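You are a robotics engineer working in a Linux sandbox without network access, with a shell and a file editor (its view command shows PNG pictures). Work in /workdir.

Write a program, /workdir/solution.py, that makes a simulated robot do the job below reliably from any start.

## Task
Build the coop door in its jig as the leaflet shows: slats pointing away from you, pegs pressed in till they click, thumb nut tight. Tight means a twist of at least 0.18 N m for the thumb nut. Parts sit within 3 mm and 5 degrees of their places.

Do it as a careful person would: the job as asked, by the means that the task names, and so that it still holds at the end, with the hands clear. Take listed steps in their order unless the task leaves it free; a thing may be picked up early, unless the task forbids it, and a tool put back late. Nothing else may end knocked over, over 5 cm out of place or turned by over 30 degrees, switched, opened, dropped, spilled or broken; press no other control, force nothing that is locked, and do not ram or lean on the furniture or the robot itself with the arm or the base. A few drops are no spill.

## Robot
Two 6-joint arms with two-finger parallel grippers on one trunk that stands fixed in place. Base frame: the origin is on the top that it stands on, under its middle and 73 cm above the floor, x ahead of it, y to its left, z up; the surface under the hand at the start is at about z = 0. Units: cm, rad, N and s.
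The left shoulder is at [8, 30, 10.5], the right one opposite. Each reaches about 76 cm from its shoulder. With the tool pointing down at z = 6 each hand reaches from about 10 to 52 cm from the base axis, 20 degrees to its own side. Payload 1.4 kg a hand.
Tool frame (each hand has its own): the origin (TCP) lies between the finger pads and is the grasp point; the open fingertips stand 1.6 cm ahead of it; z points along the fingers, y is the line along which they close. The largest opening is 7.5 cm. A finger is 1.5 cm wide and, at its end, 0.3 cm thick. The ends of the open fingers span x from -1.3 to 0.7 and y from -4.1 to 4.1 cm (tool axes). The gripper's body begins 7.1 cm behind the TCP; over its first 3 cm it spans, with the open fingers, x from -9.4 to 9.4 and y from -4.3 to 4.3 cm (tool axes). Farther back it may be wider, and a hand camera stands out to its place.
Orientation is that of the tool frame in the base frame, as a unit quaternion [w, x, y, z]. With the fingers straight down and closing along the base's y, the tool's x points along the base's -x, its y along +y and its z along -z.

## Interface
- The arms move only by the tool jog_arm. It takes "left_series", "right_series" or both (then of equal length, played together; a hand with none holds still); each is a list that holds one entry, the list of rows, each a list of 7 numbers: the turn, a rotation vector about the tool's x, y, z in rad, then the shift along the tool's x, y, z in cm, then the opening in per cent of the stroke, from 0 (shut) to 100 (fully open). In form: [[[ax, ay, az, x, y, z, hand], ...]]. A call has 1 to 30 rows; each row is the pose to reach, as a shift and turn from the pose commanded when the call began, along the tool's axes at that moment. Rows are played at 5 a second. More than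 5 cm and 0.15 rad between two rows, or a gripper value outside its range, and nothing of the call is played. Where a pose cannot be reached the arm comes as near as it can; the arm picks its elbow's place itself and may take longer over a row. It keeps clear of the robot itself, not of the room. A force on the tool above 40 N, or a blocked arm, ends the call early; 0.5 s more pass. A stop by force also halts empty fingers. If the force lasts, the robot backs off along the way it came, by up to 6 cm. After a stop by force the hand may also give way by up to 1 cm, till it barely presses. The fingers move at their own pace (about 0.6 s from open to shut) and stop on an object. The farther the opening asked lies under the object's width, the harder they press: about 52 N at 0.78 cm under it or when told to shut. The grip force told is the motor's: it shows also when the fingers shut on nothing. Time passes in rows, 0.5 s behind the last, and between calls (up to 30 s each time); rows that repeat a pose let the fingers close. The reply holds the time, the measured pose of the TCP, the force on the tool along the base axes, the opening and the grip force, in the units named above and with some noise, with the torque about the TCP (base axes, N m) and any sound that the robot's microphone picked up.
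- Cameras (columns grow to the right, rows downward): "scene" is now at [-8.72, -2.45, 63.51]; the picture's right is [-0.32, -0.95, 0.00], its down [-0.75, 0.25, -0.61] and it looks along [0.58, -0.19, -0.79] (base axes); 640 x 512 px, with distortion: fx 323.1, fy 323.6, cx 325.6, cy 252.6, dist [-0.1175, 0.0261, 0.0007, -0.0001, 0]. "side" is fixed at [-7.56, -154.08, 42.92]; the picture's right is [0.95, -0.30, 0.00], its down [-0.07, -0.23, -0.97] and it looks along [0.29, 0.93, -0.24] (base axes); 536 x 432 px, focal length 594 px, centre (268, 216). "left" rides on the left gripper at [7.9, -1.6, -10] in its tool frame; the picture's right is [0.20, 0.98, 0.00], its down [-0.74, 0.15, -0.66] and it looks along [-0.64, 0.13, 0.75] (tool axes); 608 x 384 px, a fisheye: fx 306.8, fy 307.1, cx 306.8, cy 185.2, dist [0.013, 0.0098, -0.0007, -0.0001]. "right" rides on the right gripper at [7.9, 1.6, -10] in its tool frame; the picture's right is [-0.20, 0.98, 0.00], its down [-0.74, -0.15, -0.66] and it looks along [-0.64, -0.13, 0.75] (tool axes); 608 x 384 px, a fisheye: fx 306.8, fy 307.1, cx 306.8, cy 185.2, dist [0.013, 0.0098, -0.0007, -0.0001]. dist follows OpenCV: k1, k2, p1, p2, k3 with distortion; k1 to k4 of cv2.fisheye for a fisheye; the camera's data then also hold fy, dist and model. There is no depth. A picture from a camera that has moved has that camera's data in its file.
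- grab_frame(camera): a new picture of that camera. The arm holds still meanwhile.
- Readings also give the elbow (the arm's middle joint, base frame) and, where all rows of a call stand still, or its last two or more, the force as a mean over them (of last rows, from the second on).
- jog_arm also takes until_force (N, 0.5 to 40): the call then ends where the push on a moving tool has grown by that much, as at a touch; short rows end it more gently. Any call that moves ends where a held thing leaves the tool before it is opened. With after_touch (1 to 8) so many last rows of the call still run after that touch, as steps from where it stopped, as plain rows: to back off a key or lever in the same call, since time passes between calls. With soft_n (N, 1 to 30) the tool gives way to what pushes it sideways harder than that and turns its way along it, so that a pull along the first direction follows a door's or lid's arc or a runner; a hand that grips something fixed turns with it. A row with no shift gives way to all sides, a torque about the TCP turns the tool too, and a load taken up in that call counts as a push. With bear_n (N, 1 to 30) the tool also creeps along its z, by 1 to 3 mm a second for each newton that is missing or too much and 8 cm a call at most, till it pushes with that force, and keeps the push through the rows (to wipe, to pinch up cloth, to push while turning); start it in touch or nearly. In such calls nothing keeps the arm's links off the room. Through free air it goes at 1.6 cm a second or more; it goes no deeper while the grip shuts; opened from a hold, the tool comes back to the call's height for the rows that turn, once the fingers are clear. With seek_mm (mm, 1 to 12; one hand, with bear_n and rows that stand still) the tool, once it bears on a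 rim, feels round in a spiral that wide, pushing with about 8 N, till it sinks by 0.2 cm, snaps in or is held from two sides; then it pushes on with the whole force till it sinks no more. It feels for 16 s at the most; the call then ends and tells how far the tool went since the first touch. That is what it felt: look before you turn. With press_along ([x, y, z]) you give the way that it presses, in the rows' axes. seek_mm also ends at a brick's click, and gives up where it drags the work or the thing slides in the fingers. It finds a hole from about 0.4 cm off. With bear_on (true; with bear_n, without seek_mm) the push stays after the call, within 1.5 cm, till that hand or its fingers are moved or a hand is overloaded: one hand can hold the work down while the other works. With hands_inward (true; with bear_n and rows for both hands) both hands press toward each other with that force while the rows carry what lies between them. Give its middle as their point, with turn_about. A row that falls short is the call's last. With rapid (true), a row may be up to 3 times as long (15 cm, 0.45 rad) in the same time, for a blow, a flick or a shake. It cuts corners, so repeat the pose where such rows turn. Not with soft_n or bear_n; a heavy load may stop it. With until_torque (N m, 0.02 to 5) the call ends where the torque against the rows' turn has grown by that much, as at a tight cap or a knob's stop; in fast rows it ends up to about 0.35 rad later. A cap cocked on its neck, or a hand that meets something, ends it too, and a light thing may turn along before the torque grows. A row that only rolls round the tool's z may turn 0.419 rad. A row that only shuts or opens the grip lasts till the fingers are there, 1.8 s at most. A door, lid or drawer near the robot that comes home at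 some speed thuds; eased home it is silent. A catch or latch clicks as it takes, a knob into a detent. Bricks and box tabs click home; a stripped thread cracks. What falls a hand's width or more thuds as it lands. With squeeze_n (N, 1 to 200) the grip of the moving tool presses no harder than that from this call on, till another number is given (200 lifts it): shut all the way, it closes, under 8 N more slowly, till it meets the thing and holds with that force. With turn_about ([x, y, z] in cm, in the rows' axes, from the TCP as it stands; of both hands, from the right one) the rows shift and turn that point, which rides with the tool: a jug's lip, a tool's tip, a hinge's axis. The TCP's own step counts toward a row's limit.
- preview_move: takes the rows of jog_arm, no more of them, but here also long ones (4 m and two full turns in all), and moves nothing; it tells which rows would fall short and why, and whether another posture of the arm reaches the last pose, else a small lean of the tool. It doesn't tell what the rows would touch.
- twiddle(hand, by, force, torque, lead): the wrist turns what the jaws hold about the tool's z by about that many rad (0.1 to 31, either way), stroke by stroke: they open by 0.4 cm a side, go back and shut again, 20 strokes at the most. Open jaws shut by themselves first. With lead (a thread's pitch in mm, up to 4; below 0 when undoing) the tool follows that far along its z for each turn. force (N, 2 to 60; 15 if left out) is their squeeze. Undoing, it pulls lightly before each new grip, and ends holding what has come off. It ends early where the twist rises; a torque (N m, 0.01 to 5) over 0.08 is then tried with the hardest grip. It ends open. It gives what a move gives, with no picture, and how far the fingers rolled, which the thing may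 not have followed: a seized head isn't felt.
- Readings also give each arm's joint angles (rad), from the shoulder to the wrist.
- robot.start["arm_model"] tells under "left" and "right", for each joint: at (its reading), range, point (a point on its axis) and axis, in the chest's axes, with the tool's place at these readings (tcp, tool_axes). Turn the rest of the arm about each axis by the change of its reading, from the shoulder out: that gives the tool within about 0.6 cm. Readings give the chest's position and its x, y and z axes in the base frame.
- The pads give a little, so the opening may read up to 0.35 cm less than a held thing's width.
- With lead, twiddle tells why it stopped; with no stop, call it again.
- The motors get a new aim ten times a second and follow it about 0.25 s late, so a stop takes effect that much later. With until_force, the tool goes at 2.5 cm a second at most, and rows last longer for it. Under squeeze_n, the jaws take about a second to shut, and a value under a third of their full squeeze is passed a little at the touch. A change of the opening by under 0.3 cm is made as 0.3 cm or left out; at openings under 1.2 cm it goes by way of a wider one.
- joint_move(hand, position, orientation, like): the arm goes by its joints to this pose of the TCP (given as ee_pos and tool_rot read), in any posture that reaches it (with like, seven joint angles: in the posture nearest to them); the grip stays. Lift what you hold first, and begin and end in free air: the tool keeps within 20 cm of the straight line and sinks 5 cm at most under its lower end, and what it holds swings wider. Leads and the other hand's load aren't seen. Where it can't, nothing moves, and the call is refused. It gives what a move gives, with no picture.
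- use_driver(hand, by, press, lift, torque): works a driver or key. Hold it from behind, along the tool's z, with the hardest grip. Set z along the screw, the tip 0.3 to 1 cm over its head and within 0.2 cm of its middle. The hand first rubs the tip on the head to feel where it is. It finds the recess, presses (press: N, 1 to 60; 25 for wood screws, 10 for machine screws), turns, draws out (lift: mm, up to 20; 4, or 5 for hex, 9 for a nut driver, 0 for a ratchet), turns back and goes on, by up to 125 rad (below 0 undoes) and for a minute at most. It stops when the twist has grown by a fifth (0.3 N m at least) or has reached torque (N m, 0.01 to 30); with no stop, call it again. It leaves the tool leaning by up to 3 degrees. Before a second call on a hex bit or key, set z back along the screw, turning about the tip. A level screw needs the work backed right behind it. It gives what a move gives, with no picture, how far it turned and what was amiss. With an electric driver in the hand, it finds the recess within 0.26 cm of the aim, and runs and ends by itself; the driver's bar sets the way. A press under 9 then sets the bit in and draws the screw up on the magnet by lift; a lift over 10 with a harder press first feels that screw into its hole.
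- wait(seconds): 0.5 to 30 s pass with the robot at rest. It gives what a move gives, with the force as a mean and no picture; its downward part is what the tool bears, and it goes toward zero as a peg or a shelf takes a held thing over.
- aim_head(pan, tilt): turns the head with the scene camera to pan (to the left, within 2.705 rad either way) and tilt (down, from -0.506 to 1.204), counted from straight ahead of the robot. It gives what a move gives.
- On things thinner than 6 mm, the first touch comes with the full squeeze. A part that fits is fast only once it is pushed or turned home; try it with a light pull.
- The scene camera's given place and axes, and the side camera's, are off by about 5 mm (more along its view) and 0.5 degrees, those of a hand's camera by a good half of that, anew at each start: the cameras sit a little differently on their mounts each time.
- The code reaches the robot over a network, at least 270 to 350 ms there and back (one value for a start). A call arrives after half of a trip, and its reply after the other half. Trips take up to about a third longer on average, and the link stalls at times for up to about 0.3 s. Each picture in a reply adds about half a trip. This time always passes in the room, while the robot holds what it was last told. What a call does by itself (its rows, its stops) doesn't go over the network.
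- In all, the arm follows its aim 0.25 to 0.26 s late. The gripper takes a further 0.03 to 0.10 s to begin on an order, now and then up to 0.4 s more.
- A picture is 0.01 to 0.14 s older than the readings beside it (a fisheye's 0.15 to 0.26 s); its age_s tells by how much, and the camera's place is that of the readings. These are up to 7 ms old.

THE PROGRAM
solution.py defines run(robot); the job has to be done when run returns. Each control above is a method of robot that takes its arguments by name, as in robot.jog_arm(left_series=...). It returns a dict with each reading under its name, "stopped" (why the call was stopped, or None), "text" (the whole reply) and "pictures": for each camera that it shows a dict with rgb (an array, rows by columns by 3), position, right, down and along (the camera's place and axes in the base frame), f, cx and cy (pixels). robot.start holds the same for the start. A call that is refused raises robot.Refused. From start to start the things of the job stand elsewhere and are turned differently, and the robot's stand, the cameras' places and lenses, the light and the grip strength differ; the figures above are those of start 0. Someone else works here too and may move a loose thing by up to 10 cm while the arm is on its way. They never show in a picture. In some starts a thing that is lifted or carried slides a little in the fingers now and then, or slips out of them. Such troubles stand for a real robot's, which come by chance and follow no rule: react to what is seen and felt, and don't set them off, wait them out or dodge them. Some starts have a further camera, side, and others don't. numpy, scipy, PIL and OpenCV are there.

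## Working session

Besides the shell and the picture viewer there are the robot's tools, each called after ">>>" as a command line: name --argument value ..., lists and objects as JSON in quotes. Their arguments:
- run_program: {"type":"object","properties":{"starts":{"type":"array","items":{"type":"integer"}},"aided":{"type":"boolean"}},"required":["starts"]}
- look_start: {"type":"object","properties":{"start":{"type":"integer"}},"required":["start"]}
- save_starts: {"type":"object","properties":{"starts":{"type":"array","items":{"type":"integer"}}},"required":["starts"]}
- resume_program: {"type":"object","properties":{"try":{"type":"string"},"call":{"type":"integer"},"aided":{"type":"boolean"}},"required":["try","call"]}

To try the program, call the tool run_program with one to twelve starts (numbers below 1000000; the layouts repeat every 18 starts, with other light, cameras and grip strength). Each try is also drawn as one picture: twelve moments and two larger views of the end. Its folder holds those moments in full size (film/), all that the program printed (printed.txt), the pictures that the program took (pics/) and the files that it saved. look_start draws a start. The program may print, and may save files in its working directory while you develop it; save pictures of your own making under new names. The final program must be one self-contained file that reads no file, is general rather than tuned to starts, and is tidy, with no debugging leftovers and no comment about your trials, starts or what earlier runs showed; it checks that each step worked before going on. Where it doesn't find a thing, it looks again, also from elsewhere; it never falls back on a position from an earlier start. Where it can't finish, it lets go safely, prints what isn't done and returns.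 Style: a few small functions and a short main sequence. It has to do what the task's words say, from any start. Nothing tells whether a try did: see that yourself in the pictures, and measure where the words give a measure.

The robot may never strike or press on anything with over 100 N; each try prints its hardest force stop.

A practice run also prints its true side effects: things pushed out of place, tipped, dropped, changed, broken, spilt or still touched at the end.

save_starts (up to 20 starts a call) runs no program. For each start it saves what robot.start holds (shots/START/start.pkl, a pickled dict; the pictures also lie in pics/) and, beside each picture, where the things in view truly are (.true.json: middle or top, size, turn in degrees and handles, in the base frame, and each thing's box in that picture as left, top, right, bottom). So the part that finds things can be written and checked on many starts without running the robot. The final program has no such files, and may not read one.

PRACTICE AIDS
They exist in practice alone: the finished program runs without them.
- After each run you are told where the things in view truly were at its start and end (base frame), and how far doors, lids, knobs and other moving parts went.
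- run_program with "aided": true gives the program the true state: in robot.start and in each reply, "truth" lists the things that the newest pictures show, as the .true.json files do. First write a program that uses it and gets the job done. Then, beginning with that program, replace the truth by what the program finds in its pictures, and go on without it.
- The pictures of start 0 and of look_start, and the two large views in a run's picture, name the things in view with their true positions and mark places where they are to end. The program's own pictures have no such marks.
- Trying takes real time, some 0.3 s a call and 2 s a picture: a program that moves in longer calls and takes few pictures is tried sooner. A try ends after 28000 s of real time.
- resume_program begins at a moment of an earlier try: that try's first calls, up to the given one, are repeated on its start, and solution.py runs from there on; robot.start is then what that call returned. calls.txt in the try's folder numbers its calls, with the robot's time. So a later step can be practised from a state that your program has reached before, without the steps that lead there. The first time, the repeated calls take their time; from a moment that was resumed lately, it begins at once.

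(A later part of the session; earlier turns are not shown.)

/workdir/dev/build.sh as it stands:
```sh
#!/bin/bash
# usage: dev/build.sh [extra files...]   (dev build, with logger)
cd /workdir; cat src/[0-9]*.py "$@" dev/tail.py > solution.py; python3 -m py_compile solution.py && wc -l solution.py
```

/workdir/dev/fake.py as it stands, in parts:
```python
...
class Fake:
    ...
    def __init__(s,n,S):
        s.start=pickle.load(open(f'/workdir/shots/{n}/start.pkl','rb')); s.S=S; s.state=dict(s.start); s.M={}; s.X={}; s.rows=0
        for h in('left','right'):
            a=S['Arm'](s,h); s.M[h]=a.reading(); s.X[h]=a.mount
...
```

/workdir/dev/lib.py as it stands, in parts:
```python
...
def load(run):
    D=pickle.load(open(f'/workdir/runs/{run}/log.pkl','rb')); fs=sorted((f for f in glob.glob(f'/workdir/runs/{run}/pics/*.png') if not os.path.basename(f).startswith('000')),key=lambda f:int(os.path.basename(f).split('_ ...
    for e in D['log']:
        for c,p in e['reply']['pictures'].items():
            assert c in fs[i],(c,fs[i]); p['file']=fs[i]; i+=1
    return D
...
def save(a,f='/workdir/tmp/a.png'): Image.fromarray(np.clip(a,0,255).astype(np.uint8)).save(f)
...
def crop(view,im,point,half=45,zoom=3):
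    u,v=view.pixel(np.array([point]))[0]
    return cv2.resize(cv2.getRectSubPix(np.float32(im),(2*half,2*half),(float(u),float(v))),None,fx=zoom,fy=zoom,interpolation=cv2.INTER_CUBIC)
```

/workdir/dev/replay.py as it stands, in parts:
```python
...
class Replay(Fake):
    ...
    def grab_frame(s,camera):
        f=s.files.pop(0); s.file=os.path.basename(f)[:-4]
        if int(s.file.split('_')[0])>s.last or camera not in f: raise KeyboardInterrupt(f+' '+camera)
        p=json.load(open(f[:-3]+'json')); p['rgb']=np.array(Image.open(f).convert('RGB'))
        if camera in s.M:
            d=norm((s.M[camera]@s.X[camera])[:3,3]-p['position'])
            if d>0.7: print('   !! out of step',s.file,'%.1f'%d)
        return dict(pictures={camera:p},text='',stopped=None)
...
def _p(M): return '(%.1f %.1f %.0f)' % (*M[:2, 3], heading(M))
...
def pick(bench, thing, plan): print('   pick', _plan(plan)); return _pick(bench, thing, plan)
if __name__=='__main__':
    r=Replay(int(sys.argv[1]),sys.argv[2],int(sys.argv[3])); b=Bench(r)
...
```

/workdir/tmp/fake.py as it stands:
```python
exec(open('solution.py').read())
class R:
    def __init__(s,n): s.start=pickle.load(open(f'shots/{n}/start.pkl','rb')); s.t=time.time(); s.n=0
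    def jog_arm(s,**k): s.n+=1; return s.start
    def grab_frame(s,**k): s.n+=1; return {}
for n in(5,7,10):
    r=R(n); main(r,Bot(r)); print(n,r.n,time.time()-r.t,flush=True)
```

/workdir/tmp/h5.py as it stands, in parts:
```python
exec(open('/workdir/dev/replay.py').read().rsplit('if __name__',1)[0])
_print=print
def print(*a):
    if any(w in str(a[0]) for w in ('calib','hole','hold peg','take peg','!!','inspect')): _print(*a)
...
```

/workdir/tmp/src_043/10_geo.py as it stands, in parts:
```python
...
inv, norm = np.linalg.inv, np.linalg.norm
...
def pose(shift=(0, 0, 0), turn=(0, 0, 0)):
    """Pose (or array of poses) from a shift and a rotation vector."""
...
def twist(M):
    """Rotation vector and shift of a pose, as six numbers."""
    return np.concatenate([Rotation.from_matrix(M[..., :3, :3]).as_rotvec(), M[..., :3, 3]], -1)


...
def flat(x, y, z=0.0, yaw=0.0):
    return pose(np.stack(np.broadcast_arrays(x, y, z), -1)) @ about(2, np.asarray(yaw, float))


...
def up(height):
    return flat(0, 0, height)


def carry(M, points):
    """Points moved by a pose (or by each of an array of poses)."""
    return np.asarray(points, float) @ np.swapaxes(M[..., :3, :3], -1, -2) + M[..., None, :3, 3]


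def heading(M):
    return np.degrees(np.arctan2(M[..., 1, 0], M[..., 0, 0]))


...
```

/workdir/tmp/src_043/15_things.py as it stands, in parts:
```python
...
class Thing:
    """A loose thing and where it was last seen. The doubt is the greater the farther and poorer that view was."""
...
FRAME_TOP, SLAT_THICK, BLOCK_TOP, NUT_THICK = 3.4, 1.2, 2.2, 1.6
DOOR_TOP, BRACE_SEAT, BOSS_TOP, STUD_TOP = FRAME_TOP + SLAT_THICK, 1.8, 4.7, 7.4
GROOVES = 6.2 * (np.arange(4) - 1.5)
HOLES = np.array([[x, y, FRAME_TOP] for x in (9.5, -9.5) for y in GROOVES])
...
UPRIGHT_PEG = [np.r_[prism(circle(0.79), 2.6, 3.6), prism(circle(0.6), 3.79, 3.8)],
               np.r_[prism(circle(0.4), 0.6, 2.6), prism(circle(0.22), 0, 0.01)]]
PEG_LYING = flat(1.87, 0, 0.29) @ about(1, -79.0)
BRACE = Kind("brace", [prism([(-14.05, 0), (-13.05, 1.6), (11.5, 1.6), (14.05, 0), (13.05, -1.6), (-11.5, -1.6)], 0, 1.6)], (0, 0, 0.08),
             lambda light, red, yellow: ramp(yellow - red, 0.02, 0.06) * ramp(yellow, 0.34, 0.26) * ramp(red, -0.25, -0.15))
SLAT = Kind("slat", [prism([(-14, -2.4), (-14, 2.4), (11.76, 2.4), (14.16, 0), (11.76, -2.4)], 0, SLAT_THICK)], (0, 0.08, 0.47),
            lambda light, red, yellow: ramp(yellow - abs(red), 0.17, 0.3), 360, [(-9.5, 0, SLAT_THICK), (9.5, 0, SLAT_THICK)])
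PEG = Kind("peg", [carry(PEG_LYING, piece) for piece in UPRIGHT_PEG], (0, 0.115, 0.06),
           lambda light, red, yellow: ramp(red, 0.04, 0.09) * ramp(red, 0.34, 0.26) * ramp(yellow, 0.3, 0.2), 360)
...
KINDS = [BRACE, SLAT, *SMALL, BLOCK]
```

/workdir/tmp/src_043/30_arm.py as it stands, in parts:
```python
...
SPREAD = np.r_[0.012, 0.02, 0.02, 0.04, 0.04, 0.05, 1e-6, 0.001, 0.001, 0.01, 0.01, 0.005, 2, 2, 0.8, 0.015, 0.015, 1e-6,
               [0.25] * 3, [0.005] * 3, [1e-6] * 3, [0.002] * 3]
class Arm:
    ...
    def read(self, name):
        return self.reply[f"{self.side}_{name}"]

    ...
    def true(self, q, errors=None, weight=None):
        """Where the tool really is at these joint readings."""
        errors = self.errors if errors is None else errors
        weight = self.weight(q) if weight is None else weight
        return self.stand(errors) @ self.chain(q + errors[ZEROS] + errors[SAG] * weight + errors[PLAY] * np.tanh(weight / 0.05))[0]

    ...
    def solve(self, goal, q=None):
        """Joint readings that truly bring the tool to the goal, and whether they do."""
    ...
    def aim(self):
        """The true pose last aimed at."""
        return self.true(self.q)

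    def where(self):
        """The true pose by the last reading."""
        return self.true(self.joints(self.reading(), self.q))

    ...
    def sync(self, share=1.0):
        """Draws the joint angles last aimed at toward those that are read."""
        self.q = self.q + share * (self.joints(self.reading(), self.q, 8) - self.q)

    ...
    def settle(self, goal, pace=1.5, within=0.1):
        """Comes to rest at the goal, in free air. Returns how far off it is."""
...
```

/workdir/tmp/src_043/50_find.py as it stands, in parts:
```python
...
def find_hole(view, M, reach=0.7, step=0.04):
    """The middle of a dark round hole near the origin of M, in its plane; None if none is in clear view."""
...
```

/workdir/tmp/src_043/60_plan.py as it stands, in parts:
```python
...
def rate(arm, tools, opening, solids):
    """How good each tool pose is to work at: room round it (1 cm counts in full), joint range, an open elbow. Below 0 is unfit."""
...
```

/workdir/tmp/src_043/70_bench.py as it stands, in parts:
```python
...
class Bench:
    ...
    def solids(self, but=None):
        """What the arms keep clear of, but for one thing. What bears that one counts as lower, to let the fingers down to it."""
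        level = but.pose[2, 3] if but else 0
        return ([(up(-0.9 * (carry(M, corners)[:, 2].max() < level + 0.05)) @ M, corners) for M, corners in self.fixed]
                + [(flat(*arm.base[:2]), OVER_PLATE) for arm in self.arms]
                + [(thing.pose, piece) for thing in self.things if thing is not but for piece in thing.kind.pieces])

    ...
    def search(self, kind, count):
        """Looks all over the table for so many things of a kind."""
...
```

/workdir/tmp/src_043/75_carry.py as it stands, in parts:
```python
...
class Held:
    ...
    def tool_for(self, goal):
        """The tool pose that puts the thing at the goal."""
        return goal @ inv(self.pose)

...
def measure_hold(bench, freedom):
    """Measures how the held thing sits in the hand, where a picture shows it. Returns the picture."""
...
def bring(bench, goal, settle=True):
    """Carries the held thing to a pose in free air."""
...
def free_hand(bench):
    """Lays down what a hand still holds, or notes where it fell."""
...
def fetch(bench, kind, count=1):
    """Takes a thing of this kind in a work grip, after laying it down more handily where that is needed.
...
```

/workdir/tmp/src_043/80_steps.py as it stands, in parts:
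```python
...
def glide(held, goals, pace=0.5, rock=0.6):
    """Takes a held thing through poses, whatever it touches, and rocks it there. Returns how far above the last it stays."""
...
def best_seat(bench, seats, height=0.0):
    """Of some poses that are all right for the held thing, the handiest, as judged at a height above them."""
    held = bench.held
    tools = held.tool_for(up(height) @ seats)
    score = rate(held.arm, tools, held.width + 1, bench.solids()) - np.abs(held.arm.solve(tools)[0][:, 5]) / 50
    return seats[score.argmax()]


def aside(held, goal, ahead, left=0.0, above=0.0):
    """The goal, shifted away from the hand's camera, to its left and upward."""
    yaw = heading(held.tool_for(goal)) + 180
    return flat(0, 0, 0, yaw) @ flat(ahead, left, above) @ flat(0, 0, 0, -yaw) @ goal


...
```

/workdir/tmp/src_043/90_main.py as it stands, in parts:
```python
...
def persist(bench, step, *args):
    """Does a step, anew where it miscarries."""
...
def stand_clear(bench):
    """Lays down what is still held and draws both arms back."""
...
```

```bash
cd /workdir && ls -t dev | head; cat dev/e17.py; echo ------; cat dev/tail.py | head -80; ls shots | tr '\n' ' '; sed -n 420,500p runs/043_start327/calls.txt | tr '\n' ';'; ls runs/043_start327/pics | sed -n 1,200p | tr '\n' ' ' | sed 's/_right.[a-z]*//g' | cut -c1-1500
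```

```text
e17.py
e16.py
replay.py
e15.py
e14.py
final.sh
e13.py
rs.py
e12.py
e11.py


def look(bench, arm, thing, near):
    t = _look(bench, arm, thing, near); print('   look', arm.side, _p(thing.pose), thing.pose[2, 3], '->', t and _p(t.pose), '|', [_p(x.pose) for x in bench.things if x.pose[2, 3] > 1])
    print('      truth', [(*x['centre'], x['yaw'] , x['tilt']) for x in bench.robot.truth or [] if thing.kind.name in x['name'] and x['centre'][2] > 1.5 and x['tilt'] > 5], 'frame', bench.frame[:2, 3] - [37, -19]); return t
Bench.look = look
def drop(bench, x, y, z):
    held = fetch(bench, PEG); goal = best_seat(bench, bench.frame @ flat(x, y, DOOR_TOP + z, np.arange(0, 360, 10.0)) @ inv(PEG_LYING))
    bring(bench, goal, False)
    try: held.arm.grip(3)
    except Lost: pass
    held.arm.grip(0); print('DROPPED at', x, y)
_sink = sink
def sink(held, mouth):
    _sink(held, mouth); DEV['n'] = DEV.get('n', 0) + 1
    if DEV['n'] % 2: print('WITHDRAW'); raise Lost
def run(robot):
    import pickle
    S = pickle.load(open('/workdir/tmp/s309.pkl', 'rb')); now = robot.start; robot.start = S['start']
    bench = Bench(robot); bench.frame, bench.fixed = S['frame'], S['fixed']; bench.things = [Thing(KINDS[k], M, d) for k, M, d in S['things']]
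    for a, s in zip(bench.arms, S['arms']): a.__dict__.update(s); a.reply = now; a.sync(); a.sync()
    bench.right.opening = 0
    bench.things.append(Thing(PEG, bench.frame @ flat(*HOLES[0][:2], DOOR_TOP)))
    for i, hole in enumerate(HOLES[:5]):
        print('STEP peg', i + 1)
        try: persist(bench, fit_peg, hole)
        except Trouble as e: print('TROUBLE', e); _print('TROUBLE', i + 1, e); break
    stand_clear(bench)
------


# ---------------------------------------------------------------- DEV
import pickle as _pk, time as _tm, traceback as _tb
class Logger:
    def __init__(s, robot): s._r = robot; s.start = robot.start; s.log = []; s.Refused = robot.Refused; s.truth = robot.start.get('truth')
    def __getattr__(s, name):
        def call(**k):
            r = getattr(s._r, name)(**k)
            e = dict(r); e['pictures'] = {c: {a: b for a, b in p.items() if a != 'rgb'} for c, p in (r.get('pictures') or {}).items()}
            s.log.append(dict(name=name, args=k, reply=e))
            if r.get('truth'): s.truth = r['truth']
            if r.get('stopped'): print('  [%d] %s stopped: %s' % (len(s.log), name, r['stopped']))
            return r
        return call
_run = run
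DEV = {}
_print = print
np.set_printoptions(suppress=True, linewidth=220, precision=2)
def print(*a):
    with open('out.txt', 'a') as f: _print('[%d]' % len(DEV['robot'].log), *a, file=f)
def run(robot):
    r = Logger(robot); DEV['robot'] = r; t = _tm.process_time()
    try: _run(r)
    except Exception as e: print(_tb.format_exc()); _print('CRASH', repr(e)[:100])
    finally:
        _pk.dump(dict(start=robot.start, log=r.log, extra={k: v for k, v in DEV.items() if k != 'robot'}), open('log.pkl', 'wb'))
        _print('calls', len(r.log), 'cpu %.0f' % (_tm.process_time() - t))
0 1 10 100 101 102 103 104 105 106 107 108 109 11 110 111 112 113 114 115 116 117 118 119 12 120 121 122 123 124 125 126 127 128 129 13 130 131 132 133 134 135 136 137 138 139 14 141 142 143 144 145 146 147 148 149 15 150 151 152 153 154 155 156 157 158 159 16 17 2 3 309 4 46 5 6 7 8 9 420 1513.2 s jog_arm;421 1518.1 s jog_arm;422 1518.6 s grab_frame;423 1524.6 s jog_arm;424 1530.0 s jog_arm;425 1533.8 s jog_arm;426 1535.7 s jog_arm;427 1537.6 s jog_arm;428 1541.5 s jog_arm;429 1546.8 s jog_arm;430 1549.4 s jog_arm;431 1551.3 s jog_arm;432 1558.6 s jog_arm;433 1562.8 s jog_arm;434 1563.2 s grab_frame;435 1571.6 s jog_arm;436 1576.9 s jog_arm;437 1580.4 s jog_arm;438 1582.4 s jog_arm;439 1584.4 s jog_arm;440 1586.3 s jog_arm;441 1591.7 s jog_arm;442 1593.8 s jog_arm;443 1595.7 s jog_arm;444 1602.9 s jog_arm;445 1607.0 s jog_arm;446 1607.5 s grab_frame;447 1611.0 s jog_arm;448 1616.3 s jog_arm;449 1619.8 s jog_arm;450 1621.8 s jog_arm;451 1623.7 s jog_arm;452 1630.7 s jog_arm;453 1633.4 s jog_arm;454 1633.8 s grab_frame;455 1639.1 s jog_arm;456 1644.5 s jog_arm;457 1646.3 s jog_arm;458 1651.0 s jog_arm;459 1656.5 s jog_arm;460 1658.2 s jog_arm;461 1660.2 s jog_arm;462 1667.6 s jog_arm;463 1672.9 s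 jog_arm;464 1675.0 s jog_arm;465 1676.9 s jog_arm;466 1683.3 s jog_arm;467 1683.7 s grab_frame;468 1687.5 s jog_arm;469 1692.9 s jog_arm;470 1696.4 s jog_arm;471 1698.4 s jog_arm;472 1700.3 s jog_arm;473 1707.4 s jog_arm;474 1711.2 s jog_arm;475 1711.7 s grab_frame;476 1716.9 s jog_arm;477 1721.7 s jog_arm;478 1727.2 s jog_arm;479 1728.9 s jog_arm;480 1733.7 s jog_arm;481 1738.5 s jog_arm;482 1744.0 s jog_arm;483 1745.7 s jog_arm;484 1747.5 s jog_arm;485 1755.0 s jog_arm;486 1760.2 s jog_arm;487 1762.3 s jog_arm;488 1764.2 s jog_arm;489 1771.1 s jog_arm;490 1771.4 s grab_frame;491 1775.4 s jog_arm;492 1780.7 s jog_arm;493 1784.2 s jog_arm;494 1786.1 s jog_arm;495 1788.0 s jog_arm;496 1795.0 s jog_arm;497 1798.7 s jog_arm;498 1799.2 s grab_frame;499 1804.4 s jog_arm;500 1809.8 s jog_arm;000_left.json 000_left.png 000 000 000_scene.json 000_scene.png 000_side.json 000_side.png 005_scene.json 005_scene.png 008_left.json 008_left.png 011_left.json 011_left.png 014_left.json 014_left.png 017_left.json 017_left.png 020_left.json 020_left.png 023_left.json 023_left.png 026_left.json 026_left.png 030_left.json 030_left.png 033_left.json 033_left.png 036_left.json 036_left.png 042 042 045 045 048 048 052 052 056 056 060 060 064 064 067 067 069 069 072 072 076 076 078 078 081 081 083 083 086 086 088 088 091 091 093 093 097 097 099 099 102 102 105 105 109 109 112 112 116 116 120 120 126 126 141 141 145 145 152 152 156 156 168 168 171 171 177 177 181 181 194 194 199_left.json 199_left.png 204_left.json 204_left.png 212 212 218_left.json 218_left.png 223_left.json 223_left.png 233 233 240 240 244 244 256 256 261_left.json 261_left.png 266_left.json 266_left.png 276 276 281 281 284 284 295 295 299 299 313 313 321 321 344 344 356 356 365 365 389 389 402 402 410 410 432 432 445 445 454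 454 480 480 493 493 505 505 514 514 527 527 535 535 551 551 559 559 580 580 593 593 604 604 612 612 633 633 641 641 643 643 651 651 671 671 684 684 699 699 707 707 726 726 734 734 
```

>>> save_starts --starts '[327,316]'

```text
shots/327: start.pkl, pics/000_scene.true.json, pics/000_right.true.json, pics/000_left.true.json, pics/000_side.true.json
shots/316: start.pkl, pics/000_scene.true.json, pics/000_right.true.json, pics/000_left.true.json, pics/000_side.true.json
```

```bash
cd /workdir && export OMP_NUM_THREADS=1 && cat > tmp/st.py <<'E'
import sys
src=open('/workdir/dev/replay.py').read().split("if __name__=='__main__':")[0]; exec(src)
n,run=int(sys.argv[1]),sys.argv[2]
r=Replay(n,run,10000); start=r.start; b=Bench(r); persist(b,Bench.survey)
b.fixed+=[(b.frame@flat(0,0,BRACE_SEAT,-58.),p) for p in BRACE.pieces]+[(b.frame@flat(0,g,FRAME_TOP),p) for g in GROOVES for p in SLAT.pieces]
b.fixed+=[(b.frame@flat(*h[:2],DOOR_TOP-2.6),UPRIGHT_PEG[0]) for h in HOLES[:4]]
pickle.dump(dict(start=pickle.load(open(f'/workdir/shots/{n}/start.pkl','rb')),frame=b.frame,fixed=b.fixed,things=[(KINDS.index(t.kind),t.pose,t.doubt) for t in b.things if t.kind not in (BRACE,SLAT)],
  arms=[dict(errors=a.errors,q=np.array(a.q),opening=7.5,tone=a.tone) for a in b.arms]),open(f'/workdir/tmp/s{n}.pkl','wb'))
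print(b.frame[:2,3],heading(b.frame),[(t.kind.name,_p(t.pose)) for t in b.things],b.right.errors/SPREAD)
E
timeout 550 python3 tmp/st.py 327 043_start327 | tail -4; python3 -c "
import json;print(json.load(open('shots/327/pics/000_scene.true.json')))" | cut -c1-900; grep -n "truth" dev/e1[0-5].py | cut -c1-260 | head
```

```text
   notice 036_left [] | (34.5 6.1 -0)32 (45.9 34.7 12)30 (24.7 23.1 1)30 (38.3 14.9 2)28
   notice 036_left ['(38.3 14.9 2)'] | (34.5 6.1 -0)32 (45.9 34.7 12)30 (24.7 23.1 1)30 (38.3 14.9 2)28
   calib right 123 8 8 [0.33 0.57] [-0.82  0.17  0.5   0.52 -0.72 -0.06] [ 0.48  1.26 -0.32]
[ 36.99 -18.  ] -0.6095046997070312 [('slat', '(34.5 6.1 -0)'), ('slat', '(45.9 34.7 12)'), ('slat', '(24.7 23.1 1)'), ('slat', '(38.3 14.9 2)'), ('thumb nut', '(46.1 -57.9 22)'), ('peg', '(55.9 -46.2 -163)'), ('peg', '(8.0 -43.6 -120)'), ('peg', '(25.8 -70.3 159)'), ('brace', '(29.1 -41.4 3)'), ('peg', '(47.7 -63.3 -129)'), ('peg', '(40.6 -62.7 148)'), ('peg', '(9.1 -53.7 94)'), ('turn button', '(39.0 -50.5 30)'), ('peg', '(19.4 -28.2 84)'), ('peg', '(18.5 -33.9 -117)')] [-1.19  0.15  0.43  0.23 -0.31 -0.02  0.    0.76  0.36  0.36  0.93  0.01  0.24  0.63 -0.4   0.1  -1.3  -0.   -0.28 -0.42  0.63 -0.17  1.13  0.09  0.   -0.    0.    0.96  0.79  0.06]
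{'time_s': 0.0, 'things': [{'name': 'pointed brace', 'centre': [29.2, -42.4, 0.8], 'size': [28.1, 3.2, 1.6], 'yaw': 4.0, 'tilt': 0, 'foot_top_z': [0.0, 1.7], 'box': [428, 144, 488, 237]}, {'name': 'pointed slat', 'centre': [34.1, 5.3, 0.6], 'size': [4.8, 28.2, 1.2], 'yaw': -90.0, 'tilt': 0, 'foot_top_z': [0.0, 1.2], 'box': [222, 164, 262, 278]}, {'name': 'pointed slat', 'centre': [37.7, 14.2, 0.6], 'size': [4.8, 28.2, 1.2], 'yaw': -88.0, 'tilt': 0, 'foot_top_z': [0.0, 1.2], 'box': [181, 160, 219, 271]}, {'name': 'pointed slat', 'centre': [24.3, 22.2, 0.6], 'size': [4.8, 28.2, 1.2], 'yaw': -88.0, 'tilt': 0, 'foot_top_z': [0.0, 1.2], 'box': [148, 214, 182, 347]}, {'name': 'pointed slat', 'centre': [45.1, 33.8, 0.6], 'size': [4.8, 28.2, 1.2], 'yaw': -77.0, 'tilt': 0, 'foot_top_z': [0.0, 1.2], 'box': [91, 157, 136, 256]}, {'name': 'turn button', 'centre': [39.3, -51.5, 0.6], 'size': [2.0, 6.
dev/e11.py:5:    T = v.get('truth') or []
dev/e14.py:13:    print('      truth', [(*x['centre'], x['yaw']) for x in bench.robot.truth or [] if thing.kind.name in x['name']]); return t
```

```bash
cd /workdir && python3 - <<'E'
from PIL import Image, ImageDraw
fs=[('043_start327',n) for n in (514,535,559,612)]+[('037_start316',n) for n in (527,551)]+[('043_start328',484),('043_start329',449)]
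W=Image.new('RGB',(1600,800))
for i,(d,n) in enumerate(fs):
    im=Image.open(f'runs/{d}/pics/{n}_right.png').convert('RGB').crop((245,85,365,205)).resize((400,400),Image.LANCZOS); ImageDraw.Draw(im).text((4,4),f'{d} {n}',fill=(0,0,255)); W.paste(im,(400*(i%4),400*(i//4)))
W.save('tmp/a.png')
E
cat > dev/e18.py <<'E'


def tap(bench, held, mouth, hole):
    arm = held.arm
    held.arm.settle(held.tool_for(up(0.4) @ mouth))
    bench.robot.grab_frame(camera='right')
    near = [(x['centre'], x['tilt'], x['foot_top_z']) for x in bench.robot.truth if 'peg' in x['name'] and x['centre'][2] > 5.5]
    believed = carry(held.where() @ PEG_LYING, [[0, 0, 0], [0, 0, 1.9]]) - bench.frame[:3, 3] + [37, -19, 0]
    rest = glide(held, [up(-0.85) @ mouth], 0.3, 0.5)
    print('   tap: truth', near, 'believed tip, middle', believed.ravel(), 'yaw %.0f' % (heading(arm.aim()) + 180), 'q', arm.q, 'rest %.2f' % rest, arm.read('wrist_force'), 'slid', (held.where() - mouth)[:2, 3])
    glide(held, [up(0.5) @ mouth], rock=0)
def run(robot):
    import pickle
    S = pickle.load(open('/workdir/tmp/s327.pkl', 'rb')); now = robot.start; robot.start = S['start']
    bench = Bench(robot); bench.frame, bench.fixed = S['frame'], S['fixed']; bench.things = [Thing(KINDS[k], M, d) for k, M, d in S['things']]
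    for a, s in zip(bench.arms, S['arms']): a.__dict__.update(s); a.reply = now; a.sync(); a.sync()
    bench.search(PEG, 4)
    hole = HOLES[4]; mouth = carry(bench.frame, [[*hole[:2], DOOR_TOP]])[0]
    for trial, which in enumerate([None, None, 0, 1, 2, 3, 4, 5]):
        free_hand(bench); held = fetch(bench, PEG)
        seats = flat(*mouth, np.arange(0, 360, 10.0)) @ inv(PEG_LYING)
        score = rate(held.arm, held.tool_for(up(-1.75) @ seats), held.width + 1, bench.solids())
        if trial == 0: print('scores', score, 'q6', held.arm.solve(held.tool_for(up(-1.75) @ seats))[0][:, 5])
        good = np.nonzero(score > 0)[0]
        goal = best_seat(bench, seats, -1.75) if which is None else seats[good[int(which * (len(good) - 1) / 5)]]
        try:
            bring(bench, aside(held, goal, 2.7, 0, 0.9)); before = held.pose
            place = find_hole(measure_hold(bench, [0.02, 0.02, 0.5, 0, 0, 0]), flat(*mouth))
            print('TRIAL', trial, 'seat yaw', heading(goal), 'hole off', place - mouth, 'hold change', twist(inv(before) @ held.pose), held.seen)
            goal = aside(held, pose(place - mouth) @ goal, 0.11)
            for ahead, left in ((0, 0), (-1, 0)) if trial % 2 else ((0, 0), (0, 1), (0, -1)):
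                print('  ', ahead, left); tap(bench, held, aside(held, goal, 0.22 * ahead, 0.22 * left), hole)
        except Exception as e: print('EXC', repr(e))
    stand_clear(bench)
E
dev/build.sh dev/rs.py dev/e18.py
```

```text
1667 solution.py
```

View /workdir/tmp/a.png

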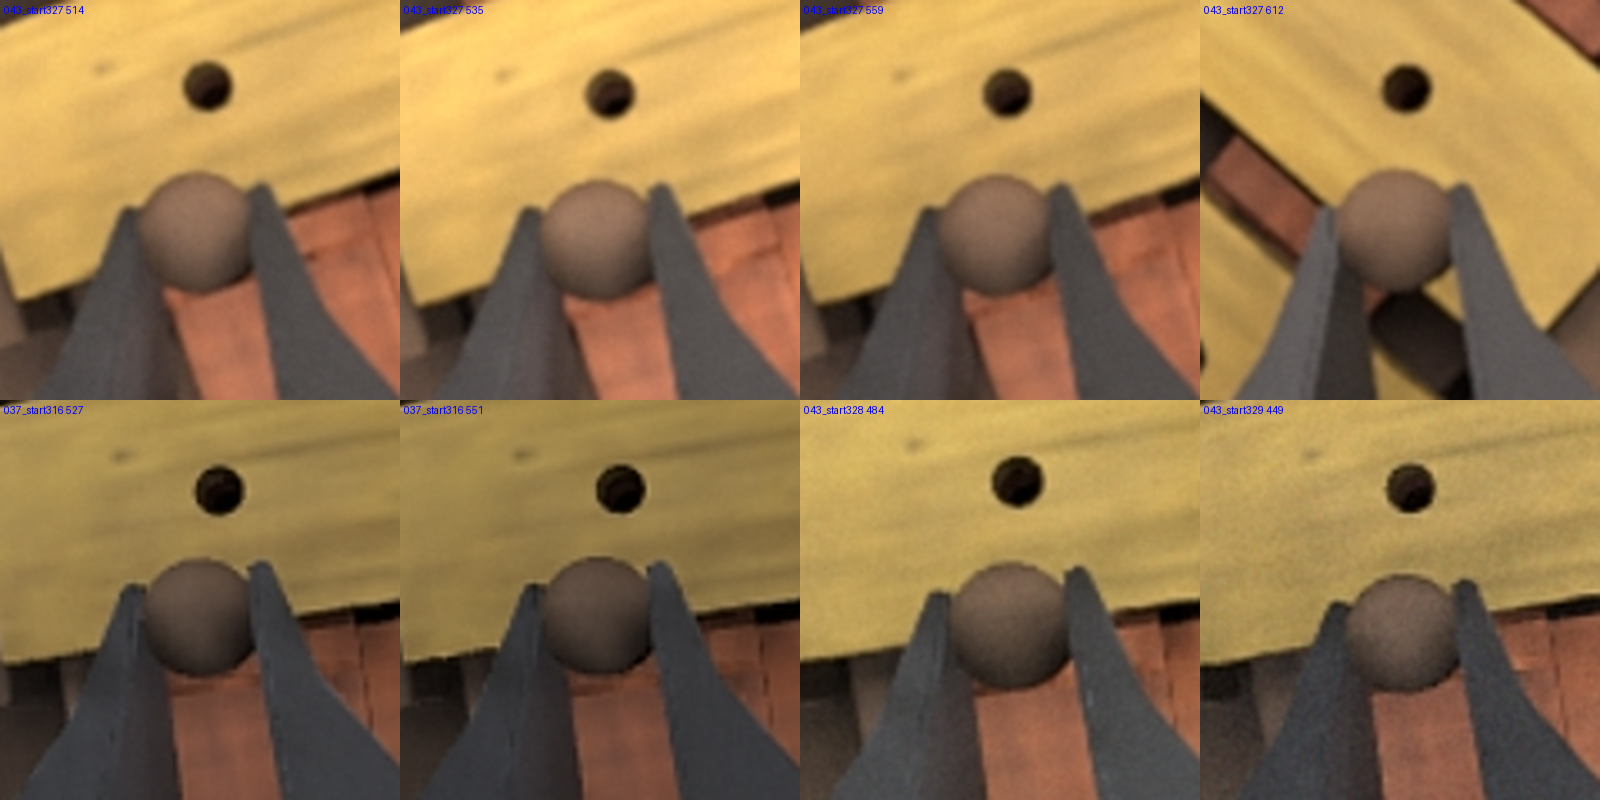

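>>> resume_program --try "043_start327" --call 446 --aided true

```text
start 327: the program ran to its end; ended at 2394 s after 222 calls; force stops 0; side effects: none; picture: runs/045_start327/film.png
truly, at the start (base frame, cm): pointed brace middle [29.2, -42.4, 0.8], turned 4.0 degrees; pointed slat middle [34.1, 5.3, 0.6], turned -90.0 degrees; pointed slat middle [37.7, 14.2, 0.6], turned -88.0 degrees; pointed slat middle [24.3, 22.2, 0.6], turned -88.0 degrees; pointed slat middle [45.1, 33.8, 0.6], turned -77.0 degrees; turn button middle [39.3, -51.5, 0.6], turned 121.0 degrees; wooden peg middle [41.0, -63.7, 0.7], turned 147.0 degrees; wooden peg middle [8.2, -44.9, 0.7], turned -120.0 degrees; wooden peg middle [9.5, -55.1, 0.7], turned 94.0 degrees; wooden peg middle [56.1, -47.1, 0.7], turned -162.0 degrees; wooden peg middle [19.5, -29.4, 0.7], turned 83.0 degrees; wooden peg middle [18.6, -35.1, 0.7], turned -116.0 degrees; wooden peg middle [48.0, -64.2, 0.7], turned -129.0 degrees; wooden peg middle [26.3, -71.6, 0.7], turned 161.0 degrees; thumb nut middle [46.5, -58.8, 0.8], turned 107.0 degrees; peg block middle [28.0, -57.5, 1.1], turned -90.0 degrees
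truly, at the end (base frame, cm): pointed brace middle [37.0, -19.1, 2.5], turned -58.0 degrees; pointed slat middle [37.1, -28.2, 4.0], turned -90.0 degrees; pointed slat middle [37.1, -22.1, 4.0], turned -90.0 degrees; pointed slat middle [37.0, -15.9, 4.0], turned -90.0 degrees; pointed slat middle [37.1, -9.7, 4.0], turned -90.0 degrees; turn button middle [39.3, -51.5, 0.6], turned 121.0 degrees; wooden peg middle [46.5, -15.9, 4.0], turned 138.0 degrees; wooden peg middle [46.5, -22.1, 4.0], turned 105.0 degrees; wooden peg middle [46.5, -9.7, 4.0], turned 86.0 degrees; wooden peg middle [46.5, -28.3, 4.0], turned -115.0 degrees; wooden peg middle [19.5, -29.4, 0.7], turned 83.0 degrees; wooden peg middle [18.6, -35.1, 0.7], turned -116.0 degrees; wooden peg middle [25.3, -41.6, 0.7], turned 8.0 degrees; wooden peg middle [26.3, -71.6, 0.7], turned 161.0 degrees; thumb nut middle [46.5, -58.8, 0.8], turned 107.0 degrees; peg block middle [28.0, -57.5, 1.1], turned -90.0 degrees
CRASH Lost()
calls 222 cpu 39
```

```bash
cd /workdir && cp tmp/solution_043.py solution.py && cmp solution.py runs/043_start318/solution.py && echo restored; cut -c1-330 runs/045_start327/out.txt
```

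```text
restored
[74]    take peg [ 12.88 -69.42   0.  ] -169 off [-0.02  0.01  0.01] width 1.42
[75] scores [-9.   -9.   -9.   -9.   -9.   -9.   -9.   -9.    0.52  0.61  0.71  0.71  0.71  0.74  0.22 -0.13 -9.   -9.   -9.   -9.   -9.   -9.   -0.07  0.31  0.75  0.75  0.75  0.74  0.64  0.55 -9.   -9.   -9.   -9.   -9.   -9.  ] q6 [ 0.04 -0.05 -0.13 -0.22 -0.31 -0.4  -0.5  -0.6  -0.71 -0.82 -0.95 -1.1  -1.26 -1.44 -1.65 -1.9  
[78]    hold peg shown 0.41 agreed 0.94 [-0.   -0.   -0.    0.   -0.01 -0.12]
[78] TRIAL 0 seat yaw -100.0 hole off [-0.01 -0.03  0.  ] hold change [ 0.   -0.   -0.    0.   -0.01 -0.12] True
[78]    0 0
[82]    glide [-0.    0.13  0.01] [-0.03  0.3  -0.13] F [-2.2, 2.3, -0.4] [0.01, -0.01, 0.02] 1.42
[82]    tap: truth [([27.5, -28.3, 7.2], 1, [5.2, 9.1])] believed tip, middle [ 27.38 -28.32   5.06  27.37 -28.32   6.96] yaw 260 q [-0.58  0.01  2.26  1.16  1.01  1.06] rest 0.01 [-2.2, 2.3, -0.4] slid [-0.    0.13]
[83]    glide [ 0.12  0.02 -0.04] [-0.02  0.14  0.06] F [-1.1, 0.4, -2.3] [-0.01, -0.05, 0.01] 1.42
[83]    0 1
[87]    glide [-0.1   0.11 -0.01] [-0.32  0.12 -0.14] F [2.0, -0.9, -0.9] [0.02, 0.03, -0.01] 1.42
[87]    tap: truth [([27.8, -28.5, 7.1], 1, [5.2, 9.0])] believed tip, middle [ 27.66 -28.5    4.98  27.66 -28.49   6.88] yaw 260 q [-0.58  0.02  2.25  1.16  1.01  1.07] rest -0.01 [2.0, -0.9, -0.9] slid [-0.1   0.11]
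[88]    glide [-0.01 -0.05 -0.09] [-0.08 -0.19  0.12] F [0.0, 1.2, -1.1] [-0.05, -0.06, 0.05] 1.42
[88]    0 -1
[91]    glide [-0.05  0.58  0.58] [ 0.18  2.06 -0.67] F [-2.3, 1.1, 4.4] [-0.1, 0.04, -0.03] 1.42
[91]    tap: truth [([27.3, -28.3, 7.1], 1, [5.2, 9.0])] believed tip, middle [ 27.18 -28.31   5.01  27.18 -28.31   6.91] yaw 260 q [-0.59  0.    2.27  1.17  1.01  1.06] rest 0.58 [-2.3, 1.1, 4.4] slid [-0.05  0.58]
[92]    glide [0.22 0.13 0.1 ] [0.33 0.8  0.47] F [1.8, -0.6, -1.4] [-0.02, -0.09, -0.01] 1.42
[103]    take peg [ 25.14 -40.9    0.  ] 29 off [ 0.02 -0.01  0.04] width 1.42
[107]    hold peg shown 0.43 agreed 0.95 [-0.    0.   -0.    0.01 -0.01 -0.18]
[107] TRIAL 1 seat yaw -100.0 hole off [ 0.    0.13 -0.  ] hold change [-0.   -0.    0.    0.01 -0.01 -0.18] True
[107]    0 0
[111]    glide [-0.02  0.04  0.06] [ 0.12  0.14 -0.02] F [3.9, -2.7, 0.6] [0.01, 0.08, 0.0] 1.42
[111]    tap: truth [([27.5, -28.2, 7.1], 1, [5.1, 9.0])] believed tip, middle [ 27.39 -28.15   4.97  27.38 -28.16   6.87] yaw 260 q [-0.58  0.01  2.26  1.16  1.01  1.07] rest 0.06 [3.9, -2.7, 0.6] slid [-0.02  0.04]
[112]    glide [ 0.1  -0.05 -0.01] [0.29 0.01 0.27] F [-2.6, 2.0, -0.8] [-0.04, -0.05, -0.01] 1.42
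[112]    -1 0
[115]    glide [-0.01  0.44  0.64] [ 0.65  2.01 -0.67] F [-0.2, -1.4, 2.6] [0.02, 0.1, -0.03] 1.42
[115]    tap: truth [([27.5, -28.0, 7.1], 1, [5.2, 9.0])] believed tip, middle [ 27.41 -27.88   5.04  27.41 -27.88   6.94] yaw 260 q [-0.57  0.    2.26  1.16  1.    1.08] rest 0.64 [-0.2, -1.4, 2.6] slid [-0.01  0.44]
[116]    glide [0.25 0.02 0.14] [0.47 0.63 0.38] F [-0.1, -0.9, -1.7] [0.04, -0.06, 0.01] 1.42
[127]    take peg [ 25.01 -40.54   0.  ] 30 off [-0.15  0.02 -0.06] width 1.42
[131]    hold peg shown 0.40 agreed 0.47 [ 0.   -0.   -0.   -0.   -0.   -0.05]
[131] TRIAL 2 seat yaw 80.0 hole off [ 0.02  0.02 -0.  ] hold change [ 0.    0.   -0.   -0.   -0.   -0.05] True
[131]    0 0
[134]    glide [-0.08 -0.15  0.09] [0.24 0.14 0.15] F [0.0, 0.1, -2.2] [-0.01, 0.01, -0.04] 1.42
[134]    tap: truth [([27.5, -28.2, 7.0], 1, [5.1, 8.9])] believed tip, middle [ 27.46 -28.07   4.95  27.46 -28.07   6.85] yaw 80 q [ 0.6   0.27  1.98  1.37  2.03 -0.7 ] rest 0.09 [0.0, 0.1, -2.2] slid [-0.08 -0.15]
[135]    glide [ 0.11 -0.   -0.2 ] [ 0.11 -0.14 -0.22] F [-0.1, -0.8, -1.1] [0.05, -0.06, -0.04] 1.42
[135]    0 1
[138]    glide [-0.17 -0.52  0.64] [-0.51  1.76  0.52] F [1.1, 4.2, 2.8] [0.04, -0.09, -0.01] 1.42
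[138]    tap: truth [([27.4, -28.2, 7.1], 1, [5.2, 9.0])] believed tip, middle [ 27.27 -28.04   5.    27.27 -28.04   6.9 ] yaw 80 q [ 0.6   0.26  1.99  1.37  2.03 -0.7 ] rest 0.64 [1.1, 4.2, 2.8] slid [-0.17 -0.52]
[139]    glide [ 0.19  0.01 -0.04] [-0.37 -0.08 -0.42] F [3.1, 2.7, -0.1] [-0.05, -0.07, 0.02] 1.42
[139]    0 -1
[142]    glide [-0.16 -0.08  0.04] [0.07 0.41 0.32] F [2.7, 1.3, -2.0] [-0.03, 0.04, 0.03] 1.42
[142]    tap: truth [([27.7, -28.2, 7.1], 4, [5.1, 9.1])] believed tip, middle [ 27.59 -28.18   5.03  27.59 -28.17   6.93] yaw 80 q [ 0.59  0.27  1.97  1.36  2.03 -0.71] rest 0.04 [2.7, 1.3, -2.0] slid [-0.16 -0.08]
[143]    glide [ 0.13  0.12 -0.15] [-0.08 -0.42 -0.36] F [0.0, -0.1, -1.1] [0.04, -0.05, -0.01] 1.42
[154]    take peg [ 25.14 -41.05   0.  ] 32 off [ 0.06 -0.03 -0.04] width 1.46
[158]    hold peg shown 0.40 agreed 0.88 [-0.   -0.   -0.   -0.    0.01 -0.01]
[158] TRIAL 3 seat yaw 100.0 hole off [ 0.09  0.05 -0.  ] hold change [ 0.    0.   -0.   -0.    0.01 -0.01] True
[158]    0 0
[161]    glide [-0.01  0.03  0.05] [0.12 0.12 0.19] F [-0.1, -0.2, -1.2] [-0.01, 0.01, 0.04] 1.46
[161]    tap: truth [([27.6, -28.2, 7.1], 0, [5.2, 9.0])] believed tip, middle [ 27.45 -28.04   5.06  27.45 -28.04   6.96] yaw 100 q [ 0.71  0.1   2.17  1.22  2.13 -0.95] rest 0.05 [-0.1, -0.2, -1.2] slid [-0.01  0.03]
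[162]    glide [ 0.19  0.13 -0.11] [-0.02 -0.1  -0.22] F [2.3, 2.4, -1.3] [0.07, -0.06, 0.0] 1.46
[162]    -1 0
[165]    glide [-0.02 -0.48  0.71] [-0.4   1.98  0.86] F [-0.1, 0.4, 4.6] [-0.04, -0.03, 0.03] 1.46
[165]    tap: truth [([27.7, -28.4, 7.0], 0, [5.1, 8.9])] believed tip, middle [ 27.5  -28.21   4.93  27.5  -28.21   6.83] yaw 100 q [ 0.7   0.09  2.18  1.22  2.13 -0.96] rest 0.71 [-0.1, 0.4, 4.6] slid [-0.02 -0.48]
[166]    glide [0.28 0.02 0.11] [-0.44  0.36 -0.59] F [1.0, 1.9, -1.5] [-0.04, -0.11, 0.02] 1.46
[177]    take peg [ 24.99 -40.59   0.  ] 31 off [ 0.01 -0.01 -0.03] width 1.46
[181]    hold peg shown 0.40 agreed 0.65 [ 0.    0.    0.   -0.    0.   -0.07]
[181] TRIAL 4 seat yaw 130.0 hole off [ 0.09 -0.11 -0.  ] hold change [ 0.    0.   -0.   -0.    0.   -0.07] True
[181]    0 0
[184]    glide [-0.04 -0.03 -0.  ] [0.03 0.2  0.22] F [-0.9, 1.1, -0.1] [-0.03, 0.03, -0.03] 1.44
[184]    tap: truth [([27.6, -28.3, 7.1], 0, [5.2, 9.0])] believed tip, middle [ 27.46 -28.29   5.03  27.45 -28.29   6.93] yaw 130 q [ 0.82 -0.28  2.49  1.    2.22 -1.44] rest -0.00 [-0.9, 1.1, -0.1] slid [-0.04 -0.03]
[185]    glide [0.12 0.03 0.03] [-0.03  0.07 -0.37] F [-0.9, 0.0, -2.8] [0.01, -0.03, -0.02] 1.44
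[185]    0 1
[188]    glide [ 0.25 -0.42  0.67] [-0.09  2.36  0.36] F [0.8, 2.1, 3.9] [-0.03, 0.01, 0.0] 1.44
[188]    tap: truth [([27.4, -28.4, 7.1], 1, [5.2, 9.0])] believed tip, middle [ 27.26 -28.36   5.05  27.26 -28.36   6.95] yaw 130 q [ 0.82 -0.29  2.49  1.    2.22 -1.44] rest 0.67 [0.8, 2.1, 3.9] slid [ 0.25 -0.42]
[189]    glide [ 0.15 -0.09  0.12] [-0.02  0.65 -0.25] F [-1.1, 0.9, -2.6] [-0.04, -0.1, -0.01] 1.44
[189]    0 -1
[193]    glide [-0.06 -0.08  0.09] [-0.23  0.26  0.5 ] F [-0.1, -1.4, 1.2] [-0.07, -0.01, 0.0] 1.44
[193]    tap: truth [([27.6, -28.1, 7.0], 3, [5.0, 8.9])] believed tip, middle [ 27.5  -28.11   4.93  27.51 -28.11   6.83] yaw 130 q [ 0.81 -0.27  2.48  0.99  2.22 -1.44] rest 0.09 [-0.1, -1.4, 1.2] slid [-0.06 -0.08]
[194]    glide [0.1  0.03 0.1 ] [-0.13  0.09 -0.32] F [0.3, -0.3, -1.6] [0.01, -0.05, -0.01] 1.44
[205]    take peg [ 25.45 -41.19   0.  ] 36 off [ 0.01 -0.03  0.01] width 1.42
[210]    hold peg shown 0.41 agreed 0.61 [ 0.   -0.   -0.   -0.    0.01 -0.11]
[210] TRIAL 5 seat yaw -130.0 hole off [ 0.02  0.06 -0.  ] hold change [-0.   -0.    0.   -0.    0.01 -0.11] True
[210]    0 0
[214]    glide [ 0.08 -0.07  0.04] [0.01 0.16 0.22] F [2.0, -2.3, 0.2] [0.0, -0.03, 0.02] 1.42
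[214]    tap: truth [([27.5, -28.1, 7.2], 1, [5.3, 9.2])] believed tip, middle [ 27.38 -28.2    5.07  27.38 -28.2    6.97] yaw 230 q [-0.66 -0.41  2.57  0.95  0.94  1.61] rest 0.04 [2.0, -2.3, 0.2] slid [ 0.08 -0.07]
[215]    glide [0.13 0.07 0.01] [-0.26  0.2   0.25] F [-0.4, 0.2, -3.0] [0.0, -0.06, 0.04] 1.42
[215]    -1 0
[218]    glide [0.17 0.37 0.57] [-0.03  1.76 -0.09] F [-1.9, -0.7, 5.6] [0.02, 0.0, 0.0] 1.42
[218]    tap: truth [([27.6, -28.0, 7.2], 1, [5.2, 9.1])] believed tip, middle [ 27.48 -27.98   5.01  27.49 -27.98   6.91] yaw 230 q [-0.64 -0.42  2.57  0.95  0.94  1.62] rest 0.57 [-1.9, -0.7, 5.6] slid [0.17 0.37]
[219]    glide [0.18 0.06 0.15] [ 0.19  0.95 -0.21] F [0.3, 0.5, -3.9] [0.01, -0.07, -0.03] 1.42
[222]   [222] jog_arm stopped: stopped in row 13 (right hand): the held thing left the tool; the commanded pose is now the measured one
[222] Traceback (most recent call last):
  File "solution.py", line 1663, in run
    try: _run(r)
         ~~~~^^^
  File "solution.py", line 1625, in run
    free_hand(bench); held = fetch(bench, PEG)
    ~~~~~~~~~^^^^^^^
  File "solution.py", line 1240, in free_hand
    lay(bench, spots[(score - norm((spots - held.where())[:, :2, 3], axis=1) / 300).argmax()])
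    ~~~^^^^^^^^^^^^^^^^^^^^^^^^^^^^^^^^^^^^^^^^^^^^^^^^^^^^^^^^^^^^^^^^^^^^^^^^^^^^^^^^^^^^^^^
  File "solution.py", line 1204, in lay
    bring(bench, up(HOVER) @ spot, False)
    ~~~~~^^^^^^^^^^^^^^^^^^^^^^^^^^^^^^^^
  File "solution.py", line 1190, in bring
    bench.travel(held.arm, held.tool_for(goal), carry(held.pose, skin(held.kind)), settle)
    ~~~~~~~~~~~~^^^^^^^^^^^^^^^^^^^^^^^^^^^^^^^^^^^^^^^^^^^^^^^^^^^^^^^^^^^^^^^^^^^^^^^^^^
  File "solution.py", line 984, in travel
    self.go(arm, end, cargo, settle)
    ~~~~~~~^^^^^^^^^^^^^^^^^^^^^^^^^
  File "solution.py", line 973, in go
    if arm.follow(route(arm, end, self.solids(), cargo), settle=settle):
       ~~~~~~~~~~^^^^^^^^^^^^^^^^^^^^^^^^^^^^^^^^^^^^^^^^^^^^^^^^^^^^^^
  File "solution.py", line 399, in follow
    if not self.play(rows + (self.shake(rows[-1]) if settle else rows[-1:])):
           ~~~~~~~~~^^^^^^^^^^^^^^^^^^^^^^^^^^^^^^^^^^^^^^^^^^^^^^^^^^^^^^^^
  File "solution.py", line 375, in play
    raise Lost
<run_path>.Lost
```

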